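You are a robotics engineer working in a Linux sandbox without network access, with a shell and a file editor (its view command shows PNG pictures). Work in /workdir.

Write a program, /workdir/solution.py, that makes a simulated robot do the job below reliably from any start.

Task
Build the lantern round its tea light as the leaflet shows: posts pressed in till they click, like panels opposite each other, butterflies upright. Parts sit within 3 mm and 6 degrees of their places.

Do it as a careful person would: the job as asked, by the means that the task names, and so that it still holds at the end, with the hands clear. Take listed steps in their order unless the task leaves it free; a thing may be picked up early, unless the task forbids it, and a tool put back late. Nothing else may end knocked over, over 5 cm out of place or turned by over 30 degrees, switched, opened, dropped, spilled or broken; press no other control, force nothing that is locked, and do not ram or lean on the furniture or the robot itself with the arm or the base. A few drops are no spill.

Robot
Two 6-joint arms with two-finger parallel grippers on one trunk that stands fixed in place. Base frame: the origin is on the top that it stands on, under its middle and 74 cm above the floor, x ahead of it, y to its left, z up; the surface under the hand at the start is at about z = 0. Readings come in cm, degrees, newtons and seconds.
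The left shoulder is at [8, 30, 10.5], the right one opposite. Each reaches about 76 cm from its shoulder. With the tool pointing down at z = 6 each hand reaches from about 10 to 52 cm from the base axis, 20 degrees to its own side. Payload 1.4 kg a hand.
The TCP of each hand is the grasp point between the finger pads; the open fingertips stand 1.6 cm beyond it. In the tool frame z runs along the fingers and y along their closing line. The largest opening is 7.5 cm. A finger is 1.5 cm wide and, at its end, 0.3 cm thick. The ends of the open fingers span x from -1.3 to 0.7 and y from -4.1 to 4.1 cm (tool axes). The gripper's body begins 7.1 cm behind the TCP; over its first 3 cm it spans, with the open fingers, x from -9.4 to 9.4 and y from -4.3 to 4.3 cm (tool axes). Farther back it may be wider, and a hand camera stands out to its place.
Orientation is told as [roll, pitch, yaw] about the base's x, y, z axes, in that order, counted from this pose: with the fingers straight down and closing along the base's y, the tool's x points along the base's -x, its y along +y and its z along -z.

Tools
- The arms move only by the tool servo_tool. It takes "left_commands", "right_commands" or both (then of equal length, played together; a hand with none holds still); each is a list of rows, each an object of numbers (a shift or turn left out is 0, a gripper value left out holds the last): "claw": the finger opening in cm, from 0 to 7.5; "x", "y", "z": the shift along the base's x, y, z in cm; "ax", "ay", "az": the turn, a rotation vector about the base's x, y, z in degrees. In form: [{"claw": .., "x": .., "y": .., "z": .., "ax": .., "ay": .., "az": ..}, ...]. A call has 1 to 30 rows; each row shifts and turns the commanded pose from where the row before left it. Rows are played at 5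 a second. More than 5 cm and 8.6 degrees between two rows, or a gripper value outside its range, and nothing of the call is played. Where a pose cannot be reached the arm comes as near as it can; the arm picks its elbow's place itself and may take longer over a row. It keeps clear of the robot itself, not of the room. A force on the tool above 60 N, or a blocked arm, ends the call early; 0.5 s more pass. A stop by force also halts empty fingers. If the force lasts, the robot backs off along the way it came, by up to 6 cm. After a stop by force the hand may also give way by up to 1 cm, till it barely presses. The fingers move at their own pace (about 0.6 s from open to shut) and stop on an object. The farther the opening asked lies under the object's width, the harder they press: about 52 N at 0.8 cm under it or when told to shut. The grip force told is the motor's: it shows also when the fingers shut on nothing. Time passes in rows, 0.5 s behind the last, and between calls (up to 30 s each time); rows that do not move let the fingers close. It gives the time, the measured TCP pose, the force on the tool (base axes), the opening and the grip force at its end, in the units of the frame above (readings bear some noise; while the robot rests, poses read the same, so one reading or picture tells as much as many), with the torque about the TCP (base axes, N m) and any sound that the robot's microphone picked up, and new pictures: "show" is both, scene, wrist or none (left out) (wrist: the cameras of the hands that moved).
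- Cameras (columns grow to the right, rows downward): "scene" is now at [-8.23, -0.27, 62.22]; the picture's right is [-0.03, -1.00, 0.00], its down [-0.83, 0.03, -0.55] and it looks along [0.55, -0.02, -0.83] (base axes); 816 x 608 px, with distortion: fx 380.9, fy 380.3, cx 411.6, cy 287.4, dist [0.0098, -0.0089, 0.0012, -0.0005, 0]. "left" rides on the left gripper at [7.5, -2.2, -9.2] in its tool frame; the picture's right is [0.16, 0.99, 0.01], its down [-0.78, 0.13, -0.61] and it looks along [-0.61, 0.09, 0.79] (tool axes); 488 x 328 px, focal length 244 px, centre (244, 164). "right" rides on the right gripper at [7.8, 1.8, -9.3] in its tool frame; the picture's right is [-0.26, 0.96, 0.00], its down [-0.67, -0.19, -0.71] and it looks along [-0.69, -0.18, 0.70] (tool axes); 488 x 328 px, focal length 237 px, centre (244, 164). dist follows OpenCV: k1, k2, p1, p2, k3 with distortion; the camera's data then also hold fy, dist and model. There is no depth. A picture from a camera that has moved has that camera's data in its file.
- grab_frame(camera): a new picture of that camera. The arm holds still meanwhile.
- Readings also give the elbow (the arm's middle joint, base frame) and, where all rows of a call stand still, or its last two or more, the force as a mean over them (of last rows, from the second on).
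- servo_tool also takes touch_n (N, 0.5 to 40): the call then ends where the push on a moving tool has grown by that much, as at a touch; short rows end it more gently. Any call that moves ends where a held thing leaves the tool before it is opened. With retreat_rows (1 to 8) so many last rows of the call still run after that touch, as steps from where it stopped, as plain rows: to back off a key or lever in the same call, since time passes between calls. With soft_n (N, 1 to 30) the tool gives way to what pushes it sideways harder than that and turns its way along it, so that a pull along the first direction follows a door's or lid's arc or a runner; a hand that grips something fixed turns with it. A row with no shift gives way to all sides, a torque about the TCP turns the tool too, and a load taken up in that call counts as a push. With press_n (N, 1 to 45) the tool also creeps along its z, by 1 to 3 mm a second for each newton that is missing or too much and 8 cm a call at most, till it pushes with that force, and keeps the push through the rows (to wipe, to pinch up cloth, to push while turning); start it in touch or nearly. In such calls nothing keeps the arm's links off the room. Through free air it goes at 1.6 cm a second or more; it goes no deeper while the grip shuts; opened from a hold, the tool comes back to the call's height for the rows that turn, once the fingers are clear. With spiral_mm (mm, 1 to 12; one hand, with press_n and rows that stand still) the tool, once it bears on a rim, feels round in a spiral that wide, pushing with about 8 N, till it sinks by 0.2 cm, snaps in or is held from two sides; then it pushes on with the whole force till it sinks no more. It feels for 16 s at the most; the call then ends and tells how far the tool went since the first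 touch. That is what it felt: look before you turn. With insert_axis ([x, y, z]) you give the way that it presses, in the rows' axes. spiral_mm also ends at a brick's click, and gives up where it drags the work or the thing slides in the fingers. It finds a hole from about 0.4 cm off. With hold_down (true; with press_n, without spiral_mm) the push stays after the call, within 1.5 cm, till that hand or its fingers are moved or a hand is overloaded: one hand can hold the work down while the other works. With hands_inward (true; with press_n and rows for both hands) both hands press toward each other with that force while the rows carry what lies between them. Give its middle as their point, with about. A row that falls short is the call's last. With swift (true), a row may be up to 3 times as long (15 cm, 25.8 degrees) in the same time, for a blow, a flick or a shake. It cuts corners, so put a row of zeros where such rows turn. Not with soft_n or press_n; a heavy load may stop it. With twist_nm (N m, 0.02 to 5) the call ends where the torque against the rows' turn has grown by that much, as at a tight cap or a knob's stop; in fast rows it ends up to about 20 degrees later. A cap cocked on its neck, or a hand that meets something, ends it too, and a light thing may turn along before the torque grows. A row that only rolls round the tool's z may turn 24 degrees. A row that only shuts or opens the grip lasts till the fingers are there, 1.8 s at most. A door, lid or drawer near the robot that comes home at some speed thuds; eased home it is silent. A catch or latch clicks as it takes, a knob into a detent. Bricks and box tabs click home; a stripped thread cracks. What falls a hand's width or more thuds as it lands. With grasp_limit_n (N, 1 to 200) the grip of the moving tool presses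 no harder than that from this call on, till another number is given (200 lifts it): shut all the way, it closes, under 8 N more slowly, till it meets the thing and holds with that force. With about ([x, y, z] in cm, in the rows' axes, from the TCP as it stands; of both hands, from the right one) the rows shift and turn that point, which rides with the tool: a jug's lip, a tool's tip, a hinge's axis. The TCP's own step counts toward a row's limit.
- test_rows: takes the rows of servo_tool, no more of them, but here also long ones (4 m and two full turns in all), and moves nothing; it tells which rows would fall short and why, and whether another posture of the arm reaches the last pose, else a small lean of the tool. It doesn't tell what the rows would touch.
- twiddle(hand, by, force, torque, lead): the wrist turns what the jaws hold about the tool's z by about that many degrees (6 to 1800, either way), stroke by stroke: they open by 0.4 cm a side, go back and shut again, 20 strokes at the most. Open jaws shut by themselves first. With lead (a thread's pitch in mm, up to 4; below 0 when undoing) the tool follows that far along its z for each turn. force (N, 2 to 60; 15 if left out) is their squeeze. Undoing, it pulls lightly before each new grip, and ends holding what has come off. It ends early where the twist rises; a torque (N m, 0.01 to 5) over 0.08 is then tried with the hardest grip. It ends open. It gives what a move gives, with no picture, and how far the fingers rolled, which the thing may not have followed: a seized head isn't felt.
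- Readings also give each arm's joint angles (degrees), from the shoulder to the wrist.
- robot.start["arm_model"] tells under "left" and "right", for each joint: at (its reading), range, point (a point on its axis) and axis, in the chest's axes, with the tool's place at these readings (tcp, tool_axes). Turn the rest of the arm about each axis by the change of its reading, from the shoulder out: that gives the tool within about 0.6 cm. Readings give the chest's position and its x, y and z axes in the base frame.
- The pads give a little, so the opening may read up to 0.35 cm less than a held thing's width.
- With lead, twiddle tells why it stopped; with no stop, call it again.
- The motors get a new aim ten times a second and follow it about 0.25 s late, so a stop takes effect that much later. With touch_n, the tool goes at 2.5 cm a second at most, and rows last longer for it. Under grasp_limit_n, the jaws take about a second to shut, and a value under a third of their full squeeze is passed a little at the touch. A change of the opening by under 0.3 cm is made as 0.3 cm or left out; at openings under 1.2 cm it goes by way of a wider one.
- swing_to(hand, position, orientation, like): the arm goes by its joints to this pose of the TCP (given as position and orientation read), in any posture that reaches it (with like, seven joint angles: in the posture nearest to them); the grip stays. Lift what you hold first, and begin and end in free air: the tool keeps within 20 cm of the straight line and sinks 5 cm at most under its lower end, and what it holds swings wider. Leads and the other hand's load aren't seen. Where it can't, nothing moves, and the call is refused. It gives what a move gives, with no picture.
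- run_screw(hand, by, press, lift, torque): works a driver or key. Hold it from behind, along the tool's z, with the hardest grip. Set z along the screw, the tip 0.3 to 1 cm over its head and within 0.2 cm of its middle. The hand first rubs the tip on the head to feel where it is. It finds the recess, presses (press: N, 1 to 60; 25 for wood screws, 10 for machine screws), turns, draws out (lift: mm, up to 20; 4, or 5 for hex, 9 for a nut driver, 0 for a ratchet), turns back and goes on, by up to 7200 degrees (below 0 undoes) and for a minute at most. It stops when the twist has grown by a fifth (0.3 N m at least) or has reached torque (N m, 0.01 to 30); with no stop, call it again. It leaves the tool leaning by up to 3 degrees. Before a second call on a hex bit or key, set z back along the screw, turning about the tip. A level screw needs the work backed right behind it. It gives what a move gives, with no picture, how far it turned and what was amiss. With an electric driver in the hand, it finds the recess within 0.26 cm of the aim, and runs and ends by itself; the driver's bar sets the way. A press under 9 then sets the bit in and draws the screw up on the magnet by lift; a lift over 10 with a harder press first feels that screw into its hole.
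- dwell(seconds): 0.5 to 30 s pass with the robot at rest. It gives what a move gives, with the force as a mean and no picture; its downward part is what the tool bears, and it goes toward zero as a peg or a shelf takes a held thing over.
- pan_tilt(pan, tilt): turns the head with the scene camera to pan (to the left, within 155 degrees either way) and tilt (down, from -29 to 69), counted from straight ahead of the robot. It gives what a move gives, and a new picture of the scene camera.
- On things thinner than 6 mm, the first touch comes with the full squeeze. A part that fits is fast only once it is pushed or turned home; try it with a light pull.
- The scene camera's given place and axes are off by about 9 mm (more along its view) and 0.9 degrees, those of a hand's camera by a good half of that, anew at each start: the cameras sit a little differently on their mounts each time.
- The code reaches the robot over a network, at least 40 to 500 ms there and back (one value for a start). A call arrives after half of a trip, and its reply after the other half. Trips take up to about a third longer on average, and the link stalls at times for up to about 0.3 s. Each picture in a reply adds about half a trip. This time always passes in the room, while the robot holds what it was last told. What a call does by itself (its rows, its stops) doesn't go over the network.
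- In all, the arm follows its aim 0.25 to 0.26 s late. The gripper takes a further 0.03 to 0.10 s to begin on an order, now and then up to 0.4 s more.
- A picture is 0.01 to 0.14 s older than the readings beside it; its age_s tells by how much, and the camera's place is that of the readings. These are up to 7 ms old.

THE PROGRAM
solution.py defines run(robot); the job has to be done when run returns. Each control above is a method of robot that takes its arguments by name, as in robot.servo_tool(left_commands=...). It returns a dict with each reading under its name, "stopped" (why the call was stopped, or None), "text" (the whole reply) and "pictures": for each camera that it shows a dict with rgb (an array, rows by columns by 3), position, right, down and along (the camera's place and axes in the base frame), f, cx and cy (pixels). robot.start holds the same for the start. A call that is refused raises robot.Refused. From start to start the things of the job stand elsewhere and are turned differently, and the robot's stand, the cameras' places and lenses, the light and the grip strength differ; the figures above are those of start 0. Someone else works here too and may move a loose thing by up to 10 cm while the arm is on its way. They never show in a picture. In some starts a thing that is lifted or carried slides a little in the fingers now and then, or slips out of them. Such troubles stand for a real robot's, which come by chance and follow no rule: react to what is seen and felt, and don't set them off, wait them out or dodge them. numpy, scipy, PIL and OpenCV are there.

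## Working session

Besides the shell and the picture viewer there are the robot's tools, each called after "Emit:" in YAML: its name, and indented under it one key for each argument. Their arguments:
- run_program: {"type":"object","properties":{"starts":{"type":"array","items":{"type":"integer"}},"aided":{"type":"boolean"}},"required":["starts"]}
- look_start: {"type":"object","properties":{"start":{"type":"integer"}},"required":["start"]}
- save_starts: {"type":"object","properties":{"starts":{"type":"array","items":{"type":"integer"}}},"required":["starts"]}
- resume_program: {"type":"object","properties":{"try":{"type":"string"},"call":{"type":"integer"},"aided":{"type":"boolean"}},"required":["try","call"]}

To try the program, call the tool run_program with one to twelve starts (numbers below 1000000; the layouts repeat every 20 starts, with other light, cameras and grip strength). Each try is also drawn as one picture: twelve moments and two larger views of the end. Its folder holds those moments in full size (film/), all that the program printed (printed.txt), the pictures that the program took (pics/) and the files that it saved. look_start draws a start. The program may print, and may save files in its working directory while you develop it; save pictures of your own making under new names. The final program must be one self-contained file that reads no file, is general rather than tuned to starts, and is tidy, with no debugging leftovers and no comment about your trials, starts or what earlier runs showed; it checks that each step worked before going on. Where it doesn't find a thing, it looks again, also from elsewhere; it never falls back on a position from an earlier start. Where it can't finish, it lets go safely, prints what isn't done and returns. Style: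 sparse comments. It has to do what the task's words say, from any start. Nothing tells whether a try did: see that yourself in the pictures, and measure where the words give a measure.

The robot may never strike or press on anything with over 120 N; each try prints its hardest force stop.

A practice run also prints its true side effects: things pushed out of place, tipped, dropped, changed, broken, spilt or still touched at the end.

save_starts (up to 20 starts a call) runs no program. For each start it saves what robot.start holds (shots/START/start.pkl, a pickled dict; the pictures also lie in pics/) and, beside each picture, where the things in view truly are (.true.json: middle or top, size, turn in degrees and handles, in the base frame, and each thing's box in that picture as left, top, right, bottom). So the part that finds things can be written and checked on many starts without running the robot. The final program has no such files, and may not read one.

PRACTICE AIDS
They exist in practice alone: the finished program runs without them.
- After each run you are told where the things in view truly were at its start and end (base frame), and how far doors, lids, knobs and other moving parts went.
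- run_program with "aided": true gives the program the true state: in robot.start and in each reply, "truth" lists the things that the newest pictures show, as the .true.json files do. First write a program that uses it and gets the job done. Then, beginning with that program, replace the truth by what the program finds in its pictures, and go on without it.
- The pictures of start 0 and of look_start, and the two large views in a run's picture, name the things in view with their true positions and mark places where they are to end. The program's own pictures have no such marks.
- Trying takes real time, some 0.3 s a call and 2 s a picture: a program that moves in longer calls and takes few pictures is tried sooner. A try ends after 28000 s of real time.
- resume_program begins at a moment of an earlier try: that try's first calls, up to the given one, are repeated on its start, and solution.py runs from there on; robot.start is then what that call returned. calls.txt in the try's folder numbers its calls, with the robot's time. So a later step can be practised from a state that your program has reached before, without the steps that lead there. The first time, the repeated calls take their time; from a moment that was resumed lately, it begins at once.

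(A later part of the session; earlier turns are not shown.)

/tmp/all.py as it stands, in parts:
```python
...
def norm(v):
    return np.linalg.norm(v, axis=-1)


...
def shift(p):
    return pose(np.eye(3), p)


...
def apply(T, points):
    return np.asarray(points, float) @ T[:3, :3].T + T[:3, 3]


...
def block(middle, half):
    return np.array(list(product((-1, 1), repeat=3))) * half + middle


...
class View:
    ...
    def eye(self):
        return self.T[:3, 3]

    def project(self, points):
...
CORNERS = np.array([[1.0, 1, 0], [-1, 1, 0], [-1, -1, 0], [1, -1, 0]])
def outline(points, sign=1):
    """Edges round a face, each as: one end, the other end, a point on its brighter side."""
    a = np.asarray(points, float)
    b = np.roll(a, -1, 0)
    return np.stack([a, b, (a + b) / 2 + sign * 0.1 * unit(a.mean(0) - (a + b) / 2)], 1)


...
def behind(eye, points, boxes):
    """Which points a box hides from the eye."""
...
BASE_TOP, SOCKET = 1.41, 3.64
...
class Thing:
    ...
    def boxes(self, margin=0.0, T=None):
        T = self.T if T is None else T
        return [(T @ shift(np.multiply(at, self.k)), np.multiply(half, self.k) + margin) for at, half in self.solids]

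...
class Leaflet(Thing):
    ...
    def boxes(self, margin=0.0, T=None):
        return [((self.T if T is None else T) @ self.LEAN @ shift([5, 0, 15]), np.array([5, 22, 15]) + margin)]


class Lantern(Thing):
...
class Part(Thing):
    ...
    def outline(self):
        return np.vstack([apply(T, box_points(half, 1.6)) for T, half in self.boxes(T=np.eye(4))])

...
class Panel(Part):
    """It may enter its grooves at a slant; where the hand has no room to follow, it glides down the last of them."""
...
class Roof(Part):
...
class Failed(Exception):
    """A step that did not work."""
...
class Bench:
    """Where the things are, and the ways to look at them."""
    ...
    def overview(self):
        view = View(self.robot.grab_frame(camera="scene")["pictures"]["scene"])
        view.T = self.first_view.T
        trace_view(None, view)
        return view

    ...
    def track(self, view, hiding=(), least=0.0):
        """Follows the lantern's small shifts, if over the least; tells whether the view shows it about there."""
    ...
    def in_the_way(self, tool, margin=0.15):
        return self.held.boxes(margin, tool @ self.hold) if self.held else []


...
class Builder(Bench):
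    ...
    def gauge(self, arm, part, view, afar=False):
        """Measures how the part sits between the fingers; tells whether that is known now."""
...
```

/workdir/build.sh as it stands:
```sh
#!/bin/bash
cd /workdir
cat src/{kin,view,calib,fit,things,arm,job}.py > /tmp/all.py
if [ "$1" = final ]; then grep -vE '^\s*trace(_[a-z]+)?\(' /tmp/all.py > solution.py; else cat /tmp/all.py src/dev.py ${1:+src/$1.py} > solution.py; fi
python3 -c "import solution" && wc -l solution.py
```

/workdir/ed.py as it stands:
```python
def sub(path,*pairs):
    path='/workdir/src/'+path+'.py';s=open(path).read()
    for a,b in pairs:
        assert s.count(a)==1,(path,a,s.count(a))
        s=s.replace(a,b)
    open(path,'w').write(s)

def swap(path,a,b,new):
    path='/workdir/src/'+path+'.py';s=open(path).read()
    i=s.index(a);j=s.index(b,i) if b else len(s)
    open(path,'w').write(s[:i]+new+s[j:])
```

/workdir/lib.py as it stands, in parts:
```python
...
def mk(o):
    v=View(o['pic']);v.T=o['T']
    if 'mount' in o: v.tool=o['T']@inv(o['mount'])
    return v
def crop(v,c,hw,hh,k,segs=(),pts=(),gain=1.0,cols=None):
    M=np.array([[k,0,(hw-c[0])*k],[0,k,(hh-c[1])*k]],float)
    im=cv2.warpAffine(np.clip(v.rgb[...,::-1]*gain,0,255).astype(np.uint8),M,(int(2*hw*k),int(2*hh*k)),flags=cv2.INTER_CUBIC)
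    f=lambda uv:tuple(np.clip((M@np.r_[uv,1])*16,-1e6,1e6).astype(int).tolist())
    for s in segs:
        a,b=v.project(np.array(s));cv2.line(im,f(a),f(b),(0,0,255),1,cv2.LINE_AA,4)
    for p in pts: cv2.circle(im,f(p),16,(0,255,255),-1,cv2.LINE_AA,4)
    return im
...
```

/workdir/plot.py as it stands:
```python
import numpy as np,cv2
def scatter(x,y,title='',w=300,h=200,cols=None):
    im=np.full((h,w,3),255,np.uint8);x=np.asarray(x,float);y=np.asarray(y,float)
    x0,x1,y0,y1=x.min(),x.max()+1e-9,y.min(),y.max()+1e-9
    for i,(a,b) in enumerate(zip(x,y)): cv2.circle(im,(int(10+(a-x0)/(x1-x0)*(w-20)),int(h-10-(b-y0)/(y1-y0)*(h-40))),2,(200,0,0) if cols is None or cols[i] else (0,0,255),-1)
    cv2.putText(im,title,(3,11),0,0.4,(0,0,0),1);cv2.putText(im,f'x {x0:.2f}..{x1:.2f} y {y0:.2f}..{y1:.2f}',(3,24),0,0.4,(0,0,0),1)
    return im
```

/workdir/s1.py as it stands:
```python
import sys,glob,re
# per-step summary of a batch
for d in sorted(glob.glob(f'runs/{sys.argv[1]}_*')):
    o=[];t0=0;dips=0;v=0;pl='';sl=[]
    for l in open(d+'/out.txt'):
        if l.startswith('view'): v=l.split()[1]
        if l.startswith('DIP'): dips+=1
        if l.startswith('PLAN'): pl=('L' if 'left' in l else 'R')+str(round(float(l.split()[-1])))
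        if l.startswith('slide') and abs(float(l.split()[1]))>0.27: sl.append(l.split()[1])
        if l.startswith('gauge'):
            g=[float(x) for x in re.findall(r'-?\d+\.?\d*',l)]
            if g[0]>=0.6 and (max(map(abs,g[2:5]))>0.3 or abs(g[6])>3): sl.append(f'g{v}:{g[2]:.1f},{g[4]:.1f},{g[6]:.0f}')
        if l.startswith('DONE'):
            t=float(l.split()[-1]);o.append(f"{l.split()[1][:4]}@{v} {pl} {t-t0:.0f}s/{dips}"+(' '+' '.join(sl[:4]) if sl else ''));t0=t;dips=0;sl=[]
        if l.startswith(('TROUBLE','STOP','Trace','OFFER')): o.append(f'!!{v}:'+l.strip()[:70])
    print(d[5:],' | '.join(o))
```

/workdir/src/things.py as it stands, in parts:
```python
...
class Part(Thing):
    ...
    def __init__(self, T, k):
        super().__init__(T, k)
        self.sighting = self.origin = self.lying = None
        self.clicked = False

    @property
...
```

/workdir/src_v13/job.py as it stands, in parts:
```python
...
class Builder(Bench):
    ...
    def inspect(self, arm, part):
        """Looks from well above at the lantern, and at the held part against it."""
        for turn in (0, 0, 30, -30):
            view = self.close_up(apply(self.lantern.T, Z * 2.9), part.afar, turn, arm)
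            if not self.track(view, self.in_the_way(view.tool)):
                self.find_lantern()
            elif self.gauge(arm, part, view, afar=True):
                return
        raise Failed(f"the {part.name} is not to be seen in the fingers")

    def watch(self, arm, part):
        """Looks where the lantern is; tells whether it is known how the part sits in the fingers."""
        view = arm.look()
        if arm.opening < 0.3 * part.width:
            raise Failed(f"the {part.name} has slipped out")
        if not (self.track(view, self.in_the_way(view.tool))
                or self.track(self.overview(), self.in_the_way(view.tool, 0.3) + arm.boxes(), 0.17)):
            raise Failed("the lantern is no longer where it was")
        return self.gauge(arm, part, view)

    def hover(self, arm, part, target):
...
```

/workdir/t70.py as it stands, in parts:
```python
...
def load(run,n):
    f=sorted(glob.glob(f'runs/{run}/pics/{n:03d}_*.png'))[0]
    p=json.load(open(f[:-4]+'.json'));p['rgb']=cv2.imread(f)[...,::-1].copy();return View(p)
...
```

```bash
cd /workdir && python3 s1.py 052 | cut -c1-700; grep -n "" runs/052_start204/out.txt | sed -n '/PLAN roof/,$p' | grep -E ":(view|track|gauge|TROUBLE|HOVER|DIP)" | cut -c1-110 | head -50; sed -n 38,127p src/fit.py
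```

```text
052_start204 tea@17 R3 81s/1 | post@29 L15 81s/1 | post@40 L22 67s/1 | post@59 L15 188s/2 | post@73 L15 172s/2 | teal@86 L22 114s/1 | teal@95 L22 63s/1 | purp@104 L16 60s/1 | purp@114 L16 68s/1 | !!123:TROUBLE the lantern is no longer where it was | !!128:TROUBLE the lantern is no longer where it was | !!133:TROUBLE the lantern is no longer where it was | !!144:TROUBLE the lantern is no longer where it was | !!149:TROUBLE the lantern is no longer where it was | !!154:TROUBLE the lantern is no longer where it was | !!158:TROUBLE the lantern is no longer where it was | !!169:TROUBLE the lantern is no longer where it was | !!173:TROUBLE the lantern is no longer where it was | !!178:TROUBLE the 
482:view 117 right True 911.3
485:view 118 right True 916.1
487:view 119 right True 928.0
488:track True 0.88 175 [-0.03 -0.15  0.    0.09]
490:gauge 0.9 349 [ 0.03  0.02  0.03  0.29 -0.1  -0.06]
491:view 120 right True 933.1
492:track True 0.33 3 [-0.   -0.    0.   -0.07]
493:view 121 scene True 
494:track True 0.92 45 [0.02 0.05 0.   0.15]
496:gauge 0.92 354 [-0.    0.   -0.01 -0.05 -0.12 -0.07]
498:view 122 right True 937.8
499:track True 0.09 8 [-0.78  1.62  0.   -1.4 ]
500:view 123 scene True 
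501:track True 0.0 0 [0. 0. 0. 0.]
502:TROUBLE the lantern is no longer where it was 
503:view 124 right True 947.0
504:track True 0.88 175 [ 0.    0.01  0.   -0.04]
506:gauge 0.92 357 [ 0.   -0.    0.01  0.04  0.19  0.05]
507:view 125 right True 952.0
508:track True 0.0 0 [0. 0. 0. 0.]
509:view 126 scene True 
510:track True 0.86 24 [0.02 0.   0.   0.19]
512:gauge 0.92 354 [ 0.   -0.   -0.01 -0.04 -0.09 -0.09]
514:view 127 right True 956.7
515:track True 0.13 8 [-0.59  1.55  0.   -0.38]
516:view 128 scene True 
517:track True 0.0 0 [0. 0. 0. 0.]
518:TROUBLE the lantern is no longer where it was 
519:view 129 right True 965.0
520:track True 0.89 174 [-0.    0.   -0.    0.01]
522:gauge 0.91 352 [-0.   -0.    0.01  0.02  0.1   0.06]
523:view 130 right True 970.1
524:track True 0.0 0 [0. 0. 0. 0.]
525:view 131 scene True 
526:track True 0.94 46 [0.01 0.04 0.   0.13]
528:gauge 0.93 358 [ 0.    0.   -0.01 -0.03 -0.1  -0.06]
530:view 132 right True 977.6
531:track True 0.09 9 [-0.85  1.67  0.   -1.9 ]
532:view 133 scene True 
533:track True 0.0 0 [0. 0. 0. 0.]
534:TROUBLE the lantern is no longer where it was 
535:view 134 right True 987.2
537:view 135 right True 1008.5
538:view 136 scene True 
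540:view 137 right True 1041.7
543:view 138 right True 1045.7
546:view 139 right True 1052.2
548:view 140 right True 1062.7
549:track True 0.88 173 [-0.   -0.    0.   -0.01]
551:gauge 0.91 351 [ 0.01  0.02  0.04  0.15 -0.05  0.13]
class Sight:
    """The edges of a model (a function of its parameters) as one view should show them."""

    CONTRAST = 6.0

    def __init__(self, view, edges, image, boxes=None):
        self.view, self.edges, self.image, self.boxes = view, edges, image, boxes

    def points(self, x):
        edges = self.edges(x)[self.edge]
        return edges[:, 0] + self.along[:, None] * (edges[:, 1] - edges[:, 0])

    def lay(self, x):
        view = self.view
        ends = view.project(self.edges(x))
        counts = np.clip(np.round(norm(ends[:, 1] - ends[:, 0]) / 2.0 - 0.5), 1, 40).astype(int)
        self.edge = np.repeat(np.arange(len(ends)), counts)
        self.along = np.concatenate([(np.arange(n) + 1) / (n + 1) for n in counts])
        normal = unit(ends[:, 1] - ends[:, 0])[:, ::-1] * [1, -1]
        normal *= np.where(((ends[:, 2] - ends[:, 0]) * normal).sum(1) < 0, -1, 1)[:, None]
        points = self.points(x)
        uv = view.project(points)
        keep = view.shows(points)
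        if self.boxes:
            keep &= ~behind(view.eye, points, self.boxes(x))
        self.edge, self.along, self.uv = self.edge[keep], self.along[keep], uv[keep]
        self.normal = normal[self.edge]

    def slopes(self, uv, normal):
        d = sample(self.image, uv + 0.7 * normal) - sample(self.image, uv - 0.7 * normal)
        return d if self.image.ndim == 2 else norm(d)

    def support(self, x):
        s = self.slopes(self.view.project(self.points(x)), self.normal)
        return s / (np.abs(s) + 2 * self.CONTRAST)

    def match(self, x, reach):
        self.lay(x)
        steps = np.arange(-np.ceil(2 * reach) - 1, np.ceil(2 * reach) + 2) / 2
        normal = self.normal[:, None]
        s = self.slopes(self.uv[:, None] + steps[:, None] * normal, normal)
        before, here, after = s[:, :-2], s[:, 1:-1], s[:, 2:]
        peaks = (here >= before) & (here > after) & (here > self.CONTRAST)
        score = peaks * np.sqrt(np.abs(here)) * np.exp(-0.5 * (steps[1:-1] / reach) ** 2)
        at = np.arange(len(s)), np.argmax(score, 1)
        fine = 0.25 * (after - before)[at] / np.maximum((2 * here - before - after)[at], 1e-6)
        self.found = self.uv + (steps[1:-1][at[1]] + np.clip(fine, -0.5, 0.5))[:, None] * self.normal
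        self.weight = peaks[at] * np.abs(here[at]) / (np.abs(here[at]) + self.CONTRAST)

    def misses(self, x):
        return ((self.view.project(self.points(x)) - self.found) * self.normal).sum(1)


class Fit:
    """Draws a model's edges onto those in the pictures; x is held to its start by the given spread."""

    def __init__(self, sights, start, spread, reaches):
        x = start = np.array(start, float)
        n = len(x)
        hold = np.r_[spread, [0.4] * len(sights)] ** -2.0
        bleed = np.zeros(len(sights))
        for reach in reaches:
            rows, misses = [], []
            for k, s in enumerate(sights):
                s.match(x, reach)
                r = s.misses(x)
                J = np.zeros((len(r), len(hold)))
                for i in range(n):
                    J[:, i] = (s.misses(x + 1e-3 * np.eye(n)[i]) - r) / 1e-3
                J[:, n + k] = s.image.ndim == 2
                rows.append(J)
                misses.append(r)
            J, r0 = np.vstack(rows), np.concatenate(misses)
            weight = np.concatenate([s.weight for s in sights])
            step = np.r_[np.zeros(n), bleed]
            for width in (0.8, 0.6, 0.45, 0.35):
                r = r0 + J @ step
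                w = 3 * weight / (1 + (r / (width * reach)) ** 2) ** 2
                H = (J.T * w) @ J + np.diag(hold)
                step -= np.linalg.solve(H, (J.T * w) @ r + hold * (step + np.r_[x - start, 0 * bleed]))
            x, bleed = x + step[:n], step[n:]
        good = (weight > 0) & (np.abs(r0 + J @ step) < 0.8)
        self.x, self.cover = x, np.linalg.inv(H)[:n, :n]
        self.count, self.share = int(good.sum()), good.sum() / (len(good) + 3)


def best_fit(fits):
    return max(fits, key=lambda fit: fit.share)
```

```bash
cd /workdir && cat > t103.py <<'EOF'
from lib import *
L=pickle.load(open('runs/052_start204/log.pkl','rb'));ims=[]
for i in (121,123):
    v=mk(L[i]);T=mk(L[i-1]).tool;lan=[t for t in L[i]['things'] if t[0]=='Lantern'][0]
    box=(T@shift([0.5,0,-10]),np.array([10.5,5,3.5]));P=apply(box[0],block(0,box[1]))
    segs=[(a,b) for a in P for b in P if min(abs(norm(a-b)-2*box[1]))<1e-3]
    rim=apply(lan[2],np.vstack([np.linspace(a,b,20) for a,b,c in outline(CORNERS*5+Z*BASE_TOP)])*lan[3])
    print(i,'rim points behind the gripper box',behind(v.eye,rim,[box]).sum(),'of',len(rim))
    ims.append(crop(v,v.project(lan[2][:3,3])-[0,40],80,80,3.5,segs))
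cv2.imwrite('v/a.png',np.hstack(ims))
EOF
python3 t103.py
```

```text
121 rim points behind the gripper box 38 of 80
123 rim points behind the gripper box 80 of 80
```

View /workdir/v/a.png

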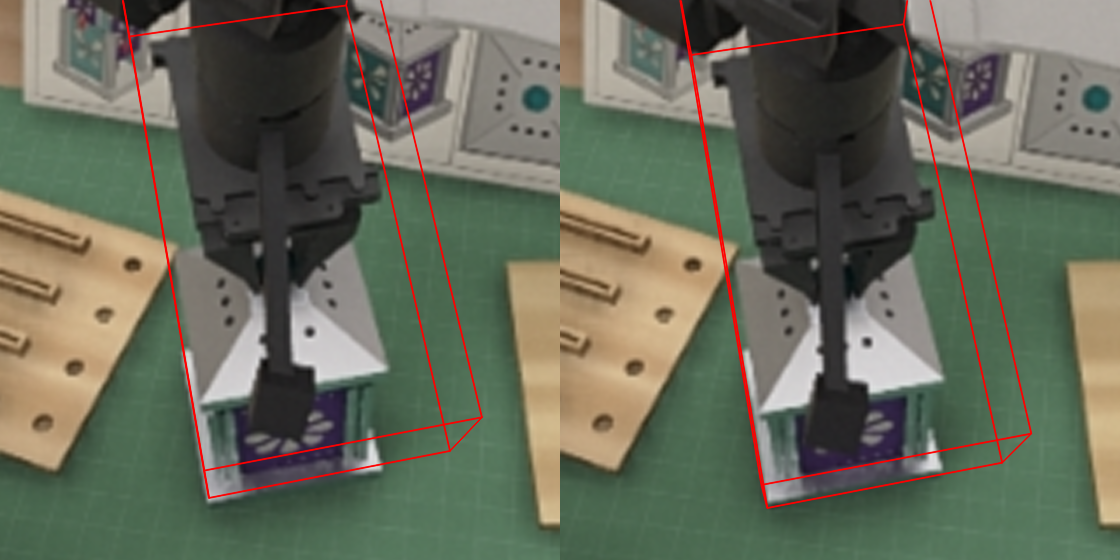

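```bash
cd /workdir && diff -rq src src_v13; cat > e205.py <<'EOF'
from ed import *
sub('job',
('''        if not (self.track(view, self.in_the_way(view.tool))
                or self.track(self.overview(), self.in_the_way(view.tool, 0.3) + arm.boxes(), 0.17)):
            raise Failed("the lantern is no longer where it was")
        return self.gauge(arm, part, view)
''','''        if not self.track(view, self.in_the_way(view.tool)):
            self.glance(arm, part)
        return self.gauge(arm, part, view)

    def glance(self, arm, part):
        """Follows the lantern by the head's camera; missed again where it has been found since, it is only hidden."""
        view, hiding, place = self.overview(), self.in_the_way(arm.tool, 0.3), self.lantern.T[:3, 3]
        seen = self.track(view, hiding + arm.boxes(), 0.17) or self.track(view, hiding, 0.17)
        if not seen and norm(place - part.missed) > 0.3:
            part.missed = place
            raise Failed("the lantern is no longer where it was")
'''))
sub('things',('''        self.clicked = False
''','''        self.clicked, self.missed = False, np.inf
'''))
EOF
python3 e205.py && cat > t104.py <<'EOF'
from lib import *
import lib
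R=[]
for run in sorted(glob.glob('runs/0[3-5]*')):
    if not os.path.exists(run+'/log.pkl'): continue
    lines=open(run+'/out.txt').read().split('\n')
    idx=[int(a.split()[1]) for a,b in zip(lines,lines[1:]) if a.startswith('view') and 'scene' in a and b.startswith('track')]
    if not idx: continue
    L=pickle.load(open(run+'/log.pkl','rb'))
    for i in idx:
        v=mk(L[i]);tool=mk(L[i-1]).tool;b=Bench.__new__(Bench)
        th=[t for t in L[i]['things'] if t[4]=='base'];b.lantern=Lantern(th[0][2],th[0][3])
        b.lantern.parts=[Panel(t[2],t[3],t[1].split()[0]) if t[0]=='Panel' else globals()[t[0]](t[2],t[3]) for t in th[1:]]
        if len(b.lantern.parts)<9: continue
        b.things=[b.lantern];b.held=Roof(np.eye(4),th[0][3]);b.hold=L[i]['hold'];got=[]
        lib.trace=lambda *a:got.extend([a[2],a[3],*np.abs(a[4])])
        ok=b.track(v,b.in_the_way(tool,0.3),0.17);R.append([ok,*got,'204' in run])
R=np.array(R,float)
for s in (0,1): A=R[R[:,-1]==s];print(len(A));print(np.percentile(A[:,:-1],[0,5,50,95,100],axis=0))
EOF
python3 t104.py; ./build.sh
```

```text
88
[[ 1.    0.75 41.    0.    0.01  0.    0.  ]
 [ 1.    0.87 45.    0.    0.01  0.    0.02]
 [ 1.    0.94 56.    0.04  0.07  0.    0.11]
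 [ 1.    0.96 65.    0.07  0.09  0.    0.38]
 [ 1.    0.96 68.    0.08  0.09  0.07  0.45]]
24
[[ 1.    0.91 39.    0.02  0.02  0.    0.09]
 [ 1.    0.91 39.    0.02  0.02  0.    0.09]
 [ 1.    0.92 46.    0.03  0.03  0.    0.15]
 [ 1.    0.93 51.    0.04  0.05  0.    0.25]
 [ 1.    0.93 52.    0.04  0.05  0.    0.26]]
2446 solution.py
```

Emit:
run_program:
  starts: [204,224,244,208,209,210,211,212,213,214,259,221]

```text
start 204: the program ran to its end; ended at 1011 s after 562 calls; force stops 0; side effects: none; picture: runs/053_start204/film.png
truly, at the start (base frame, cm): square lantern base middle [25.4, 0.4, 0.1], turned 99.0 degrees; teal butterfly panel middle [28.0, 20.4, 4.3], turned -113.0 degrees; purple flower panel middle [31.7, 18.9, 4.3], turned -113.0 degrees; teal butterfly panel middle [35.4, 17.3, 4.3], turned -113.0 degrees; purple flower panel middle [39.1, 15.8, 4.3], turned -113.0 degrees; white wax tea light middle [21.9, -18.1, 1.0], turned 58.0 degrees; lantern roof middle [33.6, -14.8, 2.6], turned 121.0 degrees; grooved post middle [25.1, 14.1, 4.3], turned 115.0 degrees; grooved post middle [28.9, 12.6, 4.3], turned 72.0 degrees; grooved post middle [32.6, 11.0, 4.3], turned -178.0 degrees; grooved post middle [36.3, 9.5, 4.3], turned -19.0 degrees; panel rack middle [32.5, 16.0, 0.3], turned -113.0 degrees; roof board middle [26.7, -20.3, -0.3], turned -91.0 degrees; lantern leaflet middle [55.0, -4.3, 12.1], turned -104.0 degrees; pink napkin middle [22.0, -53.2, 0.7], its own corners [[17.8, -55.5, -0.8], [13.7, -48.6, -0.8], [20.4, -41.7, -0.8], [31.4, -63.7, -0.8]], 32% lying open
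truly, at the end (base frame, cm): square lantern base middle [25.4, 0.4, 0.1], turned 99.0 degrees; teal butterfly panel middle [26.1, -3.2, 4.7], turned -170.0 degrees; purple flower panel middle [29.1, 1.0, 4.7], turned 99.0 degrees; teal butterfly panel middle [24.8, 4.0, 4.7], turned -171.0 degrees; purple flower panel middle [21.8, -0.2, 4.7], turned 99.0 degrees; lantern roof middle [25.4, 0.4, 11.2], turned -171.0 degrees; grooved post middle [22.4, -3.8, 4.4], turned 99.0 degrees; grooved post middle [29.6, -2.6, 4.4], turned 10.0 degrees; grooved post middle [28.5, 4.6, 4.4], turned 99.0 degrees; grooved post middle [21.3, 3.4, 4.4], turned 9.0 degrees; pink napkin middle [22.0, -53.2, 0.7], its own corners [[17.8, -55.5, -0.8], [13.7, -48.6, -0.8], [20.4, -41.7, -0.8], [31.4, -63.7, -0.8]], 32% lying open; roof board middle [26.7, -20.3, -0.3], turned -91.0 degrees; panel rack middle [32.5, 16.0, 0.3], turned -112.0 degrees
The lantern is built.

start 224: the program ran to its end; ended at 1072 s after 521 calls; force stops 0; side effects: none; picture: runs/053_start224/film.png
truly, at the start (base frame, cm): square lantern base middle [25.4, 0.4, 0.1], turned 99.0 degrees; teal butterfly panel middle [28.0, 20.4, 4.3], turned -113.0 degrees; purple flower panel middle [31.5, 18.9, 4.3], turned -113.0 degrees; teal butterfly panel middle [35.4, 17.3, 4.3], turned -113.0 degrees; purple flower panel middle [38.9, 15.8, 4.3], turned -113.0 degrees; white wax tea light middle [21.9, -18.1, 1.0], turned 58.0 degrees; lantern roof middle [33.6, -14.8, 2.6], turned 121.0 degrees; grooved post middle [25.1, 14.1, 4.3], turned 115.0 degrees; grooved post middle [28.9, 12.6, 4.3], turned 72.0 degrees; grooved post middle [32.6, 11.0, 4.3], turned -178.0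 degrees; grooved post middle [36.3, 9.5, 4.3], turned -19.0 degrees; panel rack middle [32.5, 16.0, 0.3], turned -113.0 degrees; roof board middle [26.7, -20.3, -0.3], turned -91.0 degrees; lantern leaflet middle [55.0, -4.3, 12.1], turned -104.0 degrees; pink napkin middle [22.0, -53.2, 0.7], its own corners [[17.8, -55.5, -0.8], [13.7, -48.6, -0.8], [20.4, -41.7, -0.8], [31.4, -63.7, -0.8]], 32% lying open
truly, at the end (base frame, cm): square lantern base middle [25.4, 0.4, 0.1], turned 99.0 degrees; teal butterfly panel middle [26.0, -3.2, 4.7], turned 9.0 degrees; purple flower panel middle [29.1, 0.9, 4.7], turned -81.0 degrees; teal butterfly panel middle [24.9, 4.0, 4.7], turned 9.0 degrees; purple flower panel middle [21.8, -0.2, 4.7], turned -81.0 degrees; lantern roof middle [25.4, 0.3, 11.2], turned -171.0 degrees; grooved post middle [28.4, 4.6, 4.4], turned 99.0 degrees; grooved post middle [29.6, -2.6, 4.4], turned 9.0 degrees; grooved post middle [21.2, 3.4, 4.4], turned 99.0 degrees; grooved post middle [22.4, -3.8, 4.4], turned -81.0 degrees; pink napkin middle [22.0, -53.2, 0.7], its own corners [[17.8, -55.5, -0.8], [13.7, -48.6, -0.8], [20.4, -41.7, -0.8], [31.4, -63.7, -0.8]], 32% lying open; roof board middle [26.7, -20.3, -0.3], turned -91.0 degrees; panel rack middle [32.5, 16.0, 0.3], turned -112.0 degrees
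The lantern is built.

start 244: the program ran to its end; ended at 796 s after 420 calls; force stops 0; side effects: none; picture: runs/053_start244/film.png
truly, at the start (base frame, cm): square lantern base middle [25.4, 0.4, 0.1], turned 99.0 degrees; teal butterfly panel middle [27.8, 20.5, 4.3], turned -113.0 degrees; purple flower panel middle [31.7, 18.9, 4.3], turned -113.0 degrees; teal butterfly panel middle [35.4, 17.3, 4.3], turned -113.0 degrees; purple flower panel middle [39.1, 15.8, 4.3], turned -113.0 degrees; white wax tea light middle [21.9, -18.1, 1.0], turned 58.0 degrees; lantern roof middle [33.5, -14.9, 2.6], turned 121.0 degrees; grooved post middle [25.1, 14.1, 4.3], turned 115.0 degrees; grooved post middle [28.9, 12.6, 4.3], turned 72.0 degrees; grooved post middle [32.6, 11.0, 4.3], turned -178.0 degrees; grooved post middle [36.3, 9.5, 4.3], turned -19.0 degrees; panel rack middle [32.5, 16.0, 0.3], turned -113.0 degrees; roof board middle [26.7, -20.3, -0.3], turned -91.0 degrees; lantern leaflet middle [55.0, -4.3, 12.1], turned -104.0 degrees; pink napkin middle [22.0, -53.2, 0.7], its own corners [[17.8, -55.5, -0.8], [13.7, -48.6, -0.8], [20.4, -41.7, -0.8], [31.4, -63.7, -0.8]], 32% lying open
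truly, at the end (base frame, cm): square lantern base middle [25.5, 0.3, 0.1], turned 100.0 degrees; teal butterfly panel middle [26.1, -3.3, 4.7], turned -170.0 degrees; purple flower panel middle [29.0, 1.0, 4.7], turned 100.0 degrees; teal butterfly panel middle [24.8, 3.9, 4.7], turned -170.0 degrees; purple flower panel middle [21.8, -0.3, 4.7], turned -80.0 degrees; lantern roof middle [25.5, 0.4, 11.2], turned -170.0 degrees; grooved post middle [22.5, -3.9, 4.4], turned 100.0 degrees; grooved post middle [29.7, -2.6, 4.4], turned 9.0 degrees; grooved post middle [21.3, 3.3, 4.4], turned 100.0 degrees; grooved post middle [28.4, 4.5, 4.4], turned -80.0 degrees; pink napkin middle [22.0, -53.2, 0.7], its own corners [[17.8, -55.5, -0.8], [13.7, -48.6, -0.8], [20.4, -41.7, -0.8], [31.4, -63.7, -0.8]], 32% lying open; roof board middle [26.7, -20.3, -0.3], turned -91.0 degrees; panel rack middle [32.5, 16.0, 0.3], turned -112.0 degrees
The lantern is built.

start 208: the program ran to its end; ended at 966 s after 434 calls; force stops 0; side effects: none; picture: runs/053_start208/film.png
truly, at the start (base frame, cm): square lantern base middle [17.4, -9.8, 0.8], turned -177.0 degrees; teal butterfly panel middle [17.0, 13.6, 5.1], turned -103.0 degrees; purple flower panel middle [24.9, 11.7, 5.1], turned -103.0 degrees; teal butterfly panel middle [21.0, 12.6, 5.1], turned -103.0 degrees; purple flower panel middle [28.9, 10.7, 5.1], turned -103.0 degrees; white wax tea light middle [15.3, -32.4, 1.7], turned 102.0 degrees; lantern roof middle [31.1, -30.9, 3.4], turned -90.0 degrees; grooved post middle [15.2, 6.8, 5.1], turned 131.0 degrees; grooved post middle [19.2, 5.9, 5.1], turned 25.0 degrees; grooved post middle [23.1, 4.9, 5.1], turned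 97.0 degrees; grooved post middle [27.1, 4.0, 5.1], turned -160.0 degrees; roof board middle [22.0, -27.7, 0.4], turned -92.0 degrees; panel rack middle [22.2, 9.9, 0.9], turned -103.0 degrees; lantern leaflet middle [44.4, 0.3, 12.7], turned -90.0 degrees; pink napkin middle [23.3, -61.3, 1.4], its own corners [[19.5, -64.3, -0.1], [14.3, -58.2, -0.1], [19.8, -50.2, -0.1], [34.2, -70.2, -0.1]], 32% lying open
truly, at the end (base frame, cm): square lantern base middle [17.4, -9.6, 0.8], turned -177.0 degrees; purple flower panel middle [13.7, -9.8, 5.4], turned -87.0 degrees; lantern roof middle [17.4, -9.6, 12.0], turned 3.0 degrees; grooved post middle [13.5, -6.1, 5.1], turned 3.0 degrees; grooved post middle [20.9, -5.7, 5.1], turned -177.0 degrees; grooved post middle [13.9, -13.4, 5.1], turned -178.0 degrees; pink napkin middle [23.3, -61.3, 1.4], its own corners [[19.5, -64.3, -0.1], [14.3, -58.2, -0.1], [19.8, -50.2, -0.1], [34.2, -70.2, -0.1]], 32% lying open; roof board middle [22.0, -27.7, 0.4], turned -92.0 degrees; panel rack middle [22.0, 10.0, 0.9], turned -103.0 degrees
The lantern is built.

start 209: the program ran to its end; ended at 1305 s after 743 calls; force stops 0; side effects: none; picture: runs/053_start209/film.png
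truly, at the start (base frame, cm): square lantern base middle [26.3, -6.1, 0.4], turned -13.0 degrees; teal butterfly panel middle [27.8, 15.9, 4.8], turned -107.0 degrees; purple flower panel middle [31.8, 14.7, 4.8], turned -107.0 degrees; teal butterfly panel middle [35.5, 13.6, 4.8], turned -107.0 degrees; purple flower panel middle [39.9, 12.3, 4.8], turned -107.0 degrees; white wax tea light middle [27.1, -25.8, 1.4], turned 37.0 degrees; lantern roof middle [35.6, -21.8, 3.4], turned -171.0 degrees; grooved post middle [25.5, 9.1, 4.8], turned 19.0 degrees; grooved post middle [29.5, 7.9, 4.8], turned 106.0 degrees; grooved post middle [33.6, 6.7, 4.8], turned -149.0 degrees; grooved post middle [37.6, 5.5, 4.8], turned -152.0 degrees; roof board middle [30.0, -22.5, 0.0], turned -91.0 degrees; panel rack middle [32.9, 11.9, 0.5], turned -107.0 degrees; lantern leaflet middle [55.1, 4.9, 11.9], turned -89.0 degrees; pink napkin middle [30.0, -57.4, 0.9], its own corners [[26.0, -60.2, -0.6], [21.2, -53.7, -0.6], [27.2, -46.1, -0.6], [40.3, -66.9, -0.6]], 32% lying open
truly, at the end (base frame, cm): square lantern base middle [26.2, -6.1, 0.4], turned -13.0 degrees; teal butterfly panel middle [29.9, -6.9, 5.2], turned -103.0 degrees; purple flower panel middle [25.4, -9.8, 5.2], turned -13.0 degrees; teal butterfly panel middle [22.6, -5.3, 5.2], turned -103.0 degrees; purple flower panel middle [27.1, -2.4, 5.2], turned -13.0 degrees; lantern roof middle [26.3, -6.1, 12.0], turned -103.0 degrees; grooved post middle [29.1, -10.7, 4.9], turned 77.0 degrees; grooved post middle [30.8, -3.3, 4.9], turned 167.0 degrees; grooved post middle [23.4, -1.6, 4.9], turned 167.0 degrees; grooved post middle [21.7, -9.0, 4.9], turned 167.0 degrees; pink napkin middle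 [30.0, -57.4, 0.9], its own corners [[26.0, -60.2, -0.6], [21.2, -53.7, -0.6], [27.2, -46.1, -0.6], [40.3, -66.9, -0.6]], 32% lying open; roof board middle [30.0, -22.5, 0.0], turned -91.0 degrees; panel rack middle [32.9, 11.9, 0.5], turned -107.0 degrees
The lantern is built.

start 210: the program ran to its end; ended at 722 s after 392 calls; force stops 0; side effects: none; picture: runs/053_start210/film.png
truly, at the start (base frame, cm): square lantern base middle [29.3, 1.1, 0.4], turned 151.0 degrees; teal butterfly panel middle [26.0, 23.6, 4.5], turned -101.0 degrees; purple flower panel middle [29.8, 22.9, 4.5], turned -101.0 degrees; teal butterfly panel middle [33.4, 22.2, 4.5], turned -101.0 degrees; purple flower panel middle [37.4, 21.4, 4.5], turned -101.0 degrees; white wax tea light middle [20.4, -18.6, 1.2], turned 54.0 degrees; lantern roof middle [34.2, -23.1, 2.9], turned -94.0 degrees; grooved post middle [24.5, 17.1, 4.5], turned 160.0 degrees; grooved post middle [28.3, 16.4, 4.5], turned -48.0 degrees; grooved post middle [32.2, 15.6, 4.5], turned 44.0 degrees; grooved post middle [36.0, 14.9, 4.5], turned 88.0 degrees; panel rack middle [31.1, 20.4, 0.5], turned -101.0 degrees; roof board middle [28.0, -18.6, 0.0], turned -90.0 degrees; pink napkin middle [26.6, -49.9, 1.0], its own corners [[22.5, -52.5, -0.5], [18.0, -45.9, -0.5], [24.2, -38.6, -0.5], [36.6, -59.7, -0.5]], 32% lying open; lantern leaflet middle [53.4, 2.2, 11.8], turned -87.0 degrees
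truly, at the end (base frame, cm): square lantern base middle [29.3, 1.2, 0.4], turned 151.0 degrees; teal butterfly panel middle [32.4, -0.6, 4.8], turned -119.0 degrees; purple flower panel middle [27.6, -1.9, 4.8], turned -29.0 degrees; teal butterfly panel middle [26.3, 2.9, 4.8], turned -119.0 degrees; purple flower panel middle [31.0, 4.2, 4.8], turned -29.0 degrees; white wax tea light middle [29.3, 1.1, 1.5], turned 6.0 degrees; lantern roof middle [29.4, 1.2, 11.1], turned -30.0 degrees; grooved post middle [30.7, -3.6, 4.5], turned 151.0 degrees; grooved post middle [28.0, 5.9, 4.5], turned 60.0 degrees; grooved post middle [24.6, -0.2, 4.5], turned 60.0 degrees; grooved post middle [34.1, 2.5, 4.5], turned 61.0 degrees; pink napkin middle [26.6, -49.9, 1.0], its own corners [[22.5, -52.5, -0.5], [18.0, -45.9, -0.5], [24.2, -38.6, -0.5], [36.6, -59.7, -0.5]], 32% lying open; panel rack middle [31.1, 20.4, 0.5], turned -101.0 degrees; roof board middle [28.0, -18.6, 0.0], turned -90.0 degrees
The lantern is built.

start 211: the program ran to its end; ended at 844 s after 426 calls; force stops 0; side effects: none; picture: runs/053_start211/film.png
truly, at the start (base frame, cm): square lantern base middle [29.4, -3.9, 0.9], turned -25.0 degrees; teal butterfly panel middle [12.4, 14.6, 5.2], turned -80.0 degrees; purple flower panel middle [16.4, 15.3, 5.2], turned -80.0 degrees; teal butterfly panel middle [20.5, 16.0, 5.2], turned -80.0 degrees; purple flower panel middle [24.5, 16.8, 5.2], turned -80.0 degrees; white wax tea light middle [22.4, -32.1, 1.7], turned 43.0 degrees; lantern roof middle [32.9, -26.4, 3.7], turned -142.0 degrees; grooved post middle [13.6, 7.7, 5.2], turned -31.0 degrees; grooved post middle [17.6, 8.4, 5.2], turned 176.0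 degrees; grooved post middle [21.7, 9.1, 5.2], turned 139.0 degrees; grooved post middle [25.7, 9.8, 5.2], turned -84.0 degrees; roof board middle [27.2, -25.2, 0.5], turned -67.0 degrees; pink napkin middle [35.1, -54.6, 1.5], its own corners [[32.0, -58.3, 0.0], [25.7, -53.4, 0.0], [29.4, -44.5, 0.0], [47.6, -61.0, 0.0]], 32% lying open; panel rack middle [18.8, 13.4, 1.1], turned -80.0 degrees; lantern leaflet middle [48.6, 0.1, 12.8], turned -69.0 degrees
truly, at the end (base frame, cm): square lantern base middle [29.4, -3.9, 0.9], turned -25.0 degrees; teal butterfly panel middle [32.7, -5.5, 5.6], turned -114.0 degrees; purple flower panel middle [30.9, -0.6, 5.6], turned -25.0 degrees; teal butterfly panel middle [26.0, -2.3, 5.6], turned -115.0 degrees; purple flower panel middle [27.8, -7.2, 5.6], turned -25.0 degrees; lantern roof middle [29.4, -3.9, 12.2], turned -116.0 degrees; grooved post middle [34.3, -2.1, 5.3], turned -25.0 degrees; grooved post middle [31.2, -8.8, 5.3], turned 155.0 degrees; grooved post middle [27.6, 1.0, 5.3], turned 154.0 degrees; grooved post middle [24.5, -5.7, 5.3], turned -115.0 degrees; pink napkin middle [35.1, -54.6, 1.5], its own corners [[32.0, -58.3, 0.0], [25.7, -53.4, 0.0], [29.4, -44.5, 0.0], [47.6, -61.0, 0.0]], 32% lying open; roof board middle [27.2, -25.2, 0.5], turned -67.0 degrees; panel rack middle [18.9, 13.4, 1.1], turned -80.0 degrees
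The lantern is built.

start 212: the program ran to its end; ended at 794 s after 466 calls; force stops 0; side effects: none; picture: runs/053_start212/film.png
truly, at the start (base frame, cm): square lantern base middle [27.0, -9.3, 0.6], turned 72.0 degrees; teal butterfly panel middle [24.5, 10.4, 4.9], turned -95.0 degrees; purple flower panel middle [28.5, 10.0, 4.9], turned -95.0 degrees; teal butterfly panel middle [32.6, 9.7, 4.9], turned -95.0 degrees; purple flower panel middle [36.7, 9.3, 4.9], turned -95.0 degrees; white wax tea light middle [27.7, -22.5, 1.6], turned 101.0 degrees; lantern roof middle [38.4, -30.1, 3.6], turned 89.0 degrees; grooved post middle [23.6, 3.5, 4.9], turned -116.0 degrees; grooved post middle [27.7, 3.1, 4.9], turned -30.0 degrees; grooved post middle [31.8, 2.7, 4.9], turned 71.0 degrees; grooved post middle [35.8, 2.3, 4.9], turned 22.0 degrees; roof board middle [33.7, -25.3, 0.3], turned -76.0 degrees; panel rack middle [30.1, 7.6, 0.8], turned -95.0 degrees; lantern leaflet middle [57.7, -5.7, 12.2], turned -72.0 degrees; pink napkin middle [40.2, -60.7, 1.2], its own corners [[36.7, -64.1, -0.3], [30.9, -58.6, -0.3], [35.3, -50.1, -0.3], [52.0, -68.1, -0.3]], 32% lying open
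truly, at the end (base frame, cm): square lantern base middle [27.0, -9.3, 0.6], turned 72.0 degrees; teal butterfly panel middle [23.5, -8.2, 5.3], turned -108.0 degrees; lantern roof middle [27.0, -9.3, 11.9], turned 162.0 degrees; grooved post middle [24.6, -4.7, 5.0], turned -18.0 degrees; grooved post middle [22.4, -11.7, 5.0], turned 162.0 degrees; roof board middle [33.7, -25.3, 0.3], turned -76.0 degrees; pink napkin middle [40.2, -60.7, 1.2], its own corners [[36.7, -64.1, -0.3], [30.9, -58.6, -0.3], [35.3, -50.1, -0.3], [52.0, -68.1, -0.3]], 32% lying open; panel rack middle [30.2, 7.6, 0.8], turned -95.0 degrees
The lantern is built.

start 213: the program ran to its end; ended at 883 s after 454 calls; force stops 0; side effects: none; picture: runs/053_start213/film.png
truly, at the start (base frame, cm): square lantern base middle [27.4, -2.8, 0.6], turned -76.0 degrees; teal butterfly panel middle [21.2, 21.4, 4.7], turned -67.0 degrees; purple flower panel middle [24.8, 22.9, 4.7], turned -67.0 degrees; teal butterfly panel middle [28.5, 24.4, 4.7], turned -67.0 degrees; purple flower panel middle [32.1, 25.9, 4.7], turned -67.0 degrees; white wax tea light middle [33.3, -20.4, 1.5], turned -48.0 degrees; lantern roof middle [43.1, -14.7, 3.4], turned 4.0 degrees; grooved post middle [23.6, 15.1, 4.7], turned -42.0 degrees; grooved post middle [27.2, 16.6, 4.7], turned 46.0 degrees; grooved post middle [30.8, 18.1, 4.7], turned -136.0 degrees; grooved post middle [34.5, 19.6, 4.7], turned 55.0 degrees; roof board middle [36.9, -16.8, 0.2], turned -78.0 degrees; panel rack middle [27.3, 21.5, 0.7], turned -67.0 degrees; pink napkin middle [44.9, -47.8, 1.2], its own corners [[41.8, -51.6, -0.3], [35.4, -46.7, -0.3], [39.0, -37.8, -0.3], [57.4, -54.1,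 -0.3]], 32% lying open; lantern leaflet middle [58.9, 0.4, 12.3], turned -77.0 degrees
truly, at the end (base frame, cm): square lantern base middle [27.4, -2.8, 0.6], turned -77.0 degrees; teal butterfly panel middle [28.2, -6.2, 5.1], turned 13.0 degrees; purple flower panel middle [30.9, -1.9, 5.1], turned -77.0 degrees; teal butterfly panel middle [26.5, 0.7, 5.1], turned 13.0 degrees; purple flower panel middle [24.0, -3.6, 5.1], turned -77.0 degrees; lantern roof middle [27.5, -2.7, 11.4], turned 13.0 degrees; grooved post middle [31.7, -5.4, 4.8], turned -167.0 degrees; grooved post middle [24.8, -7.0, 4.8], turned -77.0 degrees; grooved post middle [30.1, 1.5, 4.8], turned 103.0 degrees; grooved post middle [23.1, -0.1, 4.8], turned 14.0 degrees; pink napkin middle [44.9, -47.8, 1.2], its own corners [[41.8, -51.6, -0.3], [35.4, -46.7, -0.3], [39.0, -37.8, -0.3], [57.4, -54.1, -0.3]], 32% lying open; panel rack middle [27.3, 21.5, 0.7], turned -67.0 degrees; roof board middle [36.9, -16.8, 0.2], turned -78.0 degrees
The lantern is built.

start 214: the program ran to its end; ended at 1025 s after 576 calls; force stops 0; side effects: none; picture: runs/053_start214/film.png
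truly, at the start (base frame, cm): square lantern base middle [28.0, -4.9, 0.0], turned 11.0 degrees; teal butterfly panel middle [16.5, 11.3, 4.2], turned -75.0 degrees; purple flower panel middle [20.4, 12.4, 4.2], turned -75.0 degrees; teal butterfly panel middle [24.1, 13.4, 4.2], turned -75.0 degrees; purple flower panel middle [28.2, 14.5, 4.2], turned -75.0 degrees; white wax tea light middle [28.0, -17.4, 1.0], turned 94.0 degrees; lantern roof middle [38.8, -16.0, 2.5], turned -48.0 degrees; grooved post middle [18.1, 4.6, 4.2], turned -23.0 degrees; grooved post middle [22.0, 5.6, 4.2], turned 159.0 degrees; grooved post middle [25.9, 6.7, 4.2], turned 67.0 degrees; grooved post middle [29.8, 7.7, 4.2], turned 118.0 degrees; roof board middle [31.8, -21.3, -0.4], turned -95.0 degrees; panel rack middle [22.8, 10.6, 0.1], turned -75.0 degrees; pink napkin middle [39.0, -56.2, 0.6], its own corners [[35.8, -59.9, -0.9], [29.5, -55.0, -0.9], [33.3, -46.1, -0.9], [51.5, -62.6, -0.9]], 32% lying open; lantern leaflet middle [54.5, -1.2, 11.7], turned -83.0 degrees
truly, at the end (base frame, cm): square lantern base middle [28.0, -4.9, 0.0], turned 10.0 degrees; teal butterfly panel middle [27.3, -1.3, 4.6], turned -169.0 degrees; purple flower panel middle [31.5, -4.2, 4.6], turned -80.0 degrees; teal butterfly panel middle [28.6, -8.5, 4.6], turned -170.0 degrees; purple flower panel middle [24.4, -5.6, 4.6], turned -80.0 degrees; lantern roof middle [27.9, -5.0, 11.1], turned -80.0 degrees; grooved post middle [32.2, -7.8, 4.3], turned -170.0 degrees; grooved post middle [25.0, -9.1, 4.3], turned 10.0 degrees; grooved post middle [23.7, -2.0, 4.3], turned 101.0 degrees; grooved post middle [30.9, -0.7, 4.3], turned 100.0 degrees; pink napkin middle [39.0, -56.2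, 0.6], its own corners [[35.8, -59.9, -0.9], [29.5, -55.0, -0.9], [33.3, -46.1, -0.9], [51.5, -62.6, -0.9]], 32% lying open; roof board middle [31.8, -21.3, -0.4], turned -95.0 degrees; panel rack middle [22.8, 10.6, 0.1], turned -75.0 degrees
The lantern is built.

start 259: the simulator could not run this start; take another

start 221: the program ran to its end; ended at 987 s after 466 calls; force stops 0; side effects: none; picture: runs/053_start221/film.png
truly, at the start (base frame, cm): square lantern base middle [20.6, -10.6, 0.5], turned -15.0 degrees; teal butterfly panel middle [11.7, 13.4, 4.7], turned -78.0 degrees; purple flower panel middle [15.7, 14.2, 4.7], turned -78.0 degrees; teal butterfly panel middle [19.6, 15.0, 4.7], turned -78.0 degrees; purple flower panel middle [23.5, 15.8, 4.7], turned -78.0 degrees; white wax tea light middle [22.8, -21.6, 1.3], turned 20.0 degrees; lantern roof middle [33.3, -29.6, 3.2], turned -41.0 degrees; grooved post middle [12.9, 6.6, 4.7], turned -64.0 degrees; grooved post middle [16.8, 7.4, 4.7], turned 140.0 degrees; grooved post middle [20.8, 8.3, 4.7], turned -144.0 degrees; grooved post middle [24.7, 9.1, 4.7], turned 130.0 degrees; roof board middle [27.5, -26.1, 0.1], turned -85.0 degrees; lantern leaflet middle [47.2, -4.5, 11.9], turned -72.0 degrees; panel rack middle [17.9, 12.3, 0.7], turned -78.0 degrees; pink napkin middle [37.7, -57.1, 1.1], its own corners [[34.7, -61.0, -0.4], [28.2, -56.2, -0.4], [31.6, -47.2, -0.4], [50.4, -63.1, -0.4]], 32% lying open
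truly, at the end (base frame, cm): square lantern base middle [20.6, -10.5, 0.5], turned -15.0 degrees; teal butterfly panel middle [24.1, -11.4, 5.1], turned -105.0 degrees; purple flower panel middle [19.6, -14.1, 5.1], turned 165.0 degrees; teal butterfly panel middle [17.1, -9.6, 5.1], turned -105.0 degrees; purple flower panel middle [21.5, -7.0, 5.1], turned -15.0 degrees; lantern roof middle [20.6, -10.6, 11.6], turned 75.0 degrees; grooved post middle [18.0, -6.1, 4.8], turned -105.0 degrees; grooved post middle [16.1, -13.1, 4.8], turned 74.0 degrees; grooved post middle [25.0, -8.0, 4.8], turned -105.0 degrees; grooved post middle [23.1, -15.0, 4.8], turned 165.0 degrees; roof board middle [27.5, -26.1, 0.1], turned -85.0 degrees; pink napkin middle [37.7, -57.1, 1.1], its own corners [[34.7, -61.0, -0.4], [28.2, -56.2, -0.4], [31.6, -47.2, -0.4], [50.4, -63.1, -0.4]], 32% lying open; panel rack middle [17.7, 12.3, 0.7], turned -78.0 degrees
The lantern is built.
```

```bash
cd /workdir && python3 s1.py 053 | sed -E 's/@[0-9]+ [LR]-?[0-9]+ [0-9]+s//g' | cut -c1-520; grep -h ALONG runs/053_*/out.txt | awk '{print $5}' | sort -n | head -4 | tr '\n' ' '
```

```text
053_start204 !!10:TROUBLE the tea light is no longer where it was | tea/1 | post/1 | post/2 | post/2 | post/2 | teal/1 | teal/1 | purp/1 | purp/1 | roof/1
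053_start208 tea/1 | post/1 | post/2 | post/1 | post/2 | teal/1 g64:0.1,-0.4,-0 | teal/1 | purp/1 | purp/1 | roof/1
053_start209 tea/1 g13:0.3,-0.4,-4 | post/2 | post/2 | post/1 | post/1 | teal/1 g73:0.0,-0.4,-0 | teal/1 | purp/1 | purp/6 g106:0.1,-0.5,-0 | roof/1
053_start210 tea/1 | post/1 | post/2 | post/1 | post/1 | teal/1 | teal/1 | purp/1 | purp/1 | roof/1
053_start211 tea/1 | post/1 | post/1 | post/1 | post/1 | teal/1 | teal/1 g70:0.1,-0.7,-0 | !!76:STOP None out of reach, approached as far as the arm can: row 18 (row  | purp/1 g79:0.1,-0.7,-0 | purp/1 | roof/1
053_start212 tea/1 | post/2 | post/1 | post/1 | post/2 | teal/1 | teal/1 | purp/1 | purp/1 | roof/1
053_start213 tea/1 | post/1 -0.35 | post/1 | post/1 | post/1 | teal/1 | teal/1 g74:-0.3,-0.0,-4 | purp/1 | purp/1 | roof/1
053_start214 tea/1 | post/1 | post/2 | post/2 | post/1 | teal/1 | teal/1 | purp/1 | purp/1 | roof/1
053_start221 tea/1 | post/1 | post/2 | post/2 | post/1 | teal/1 | teal/1 | purp/1 | purp/1 | roof/1
053_start224 tea/1 | post/2 | post/1 | post/2 | post/1 | teal/1 | teal/1 g83:0.2,-1.0,-1 | purp/1 | purp/1 | roof/1
053_start244 tea/1 | post/1 | post/1 | post/1 | post/1 | teal/1 | teal/1 | purp/1 | purp/1 | roof/1
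2.63 2.67 2.72 2.77 
```

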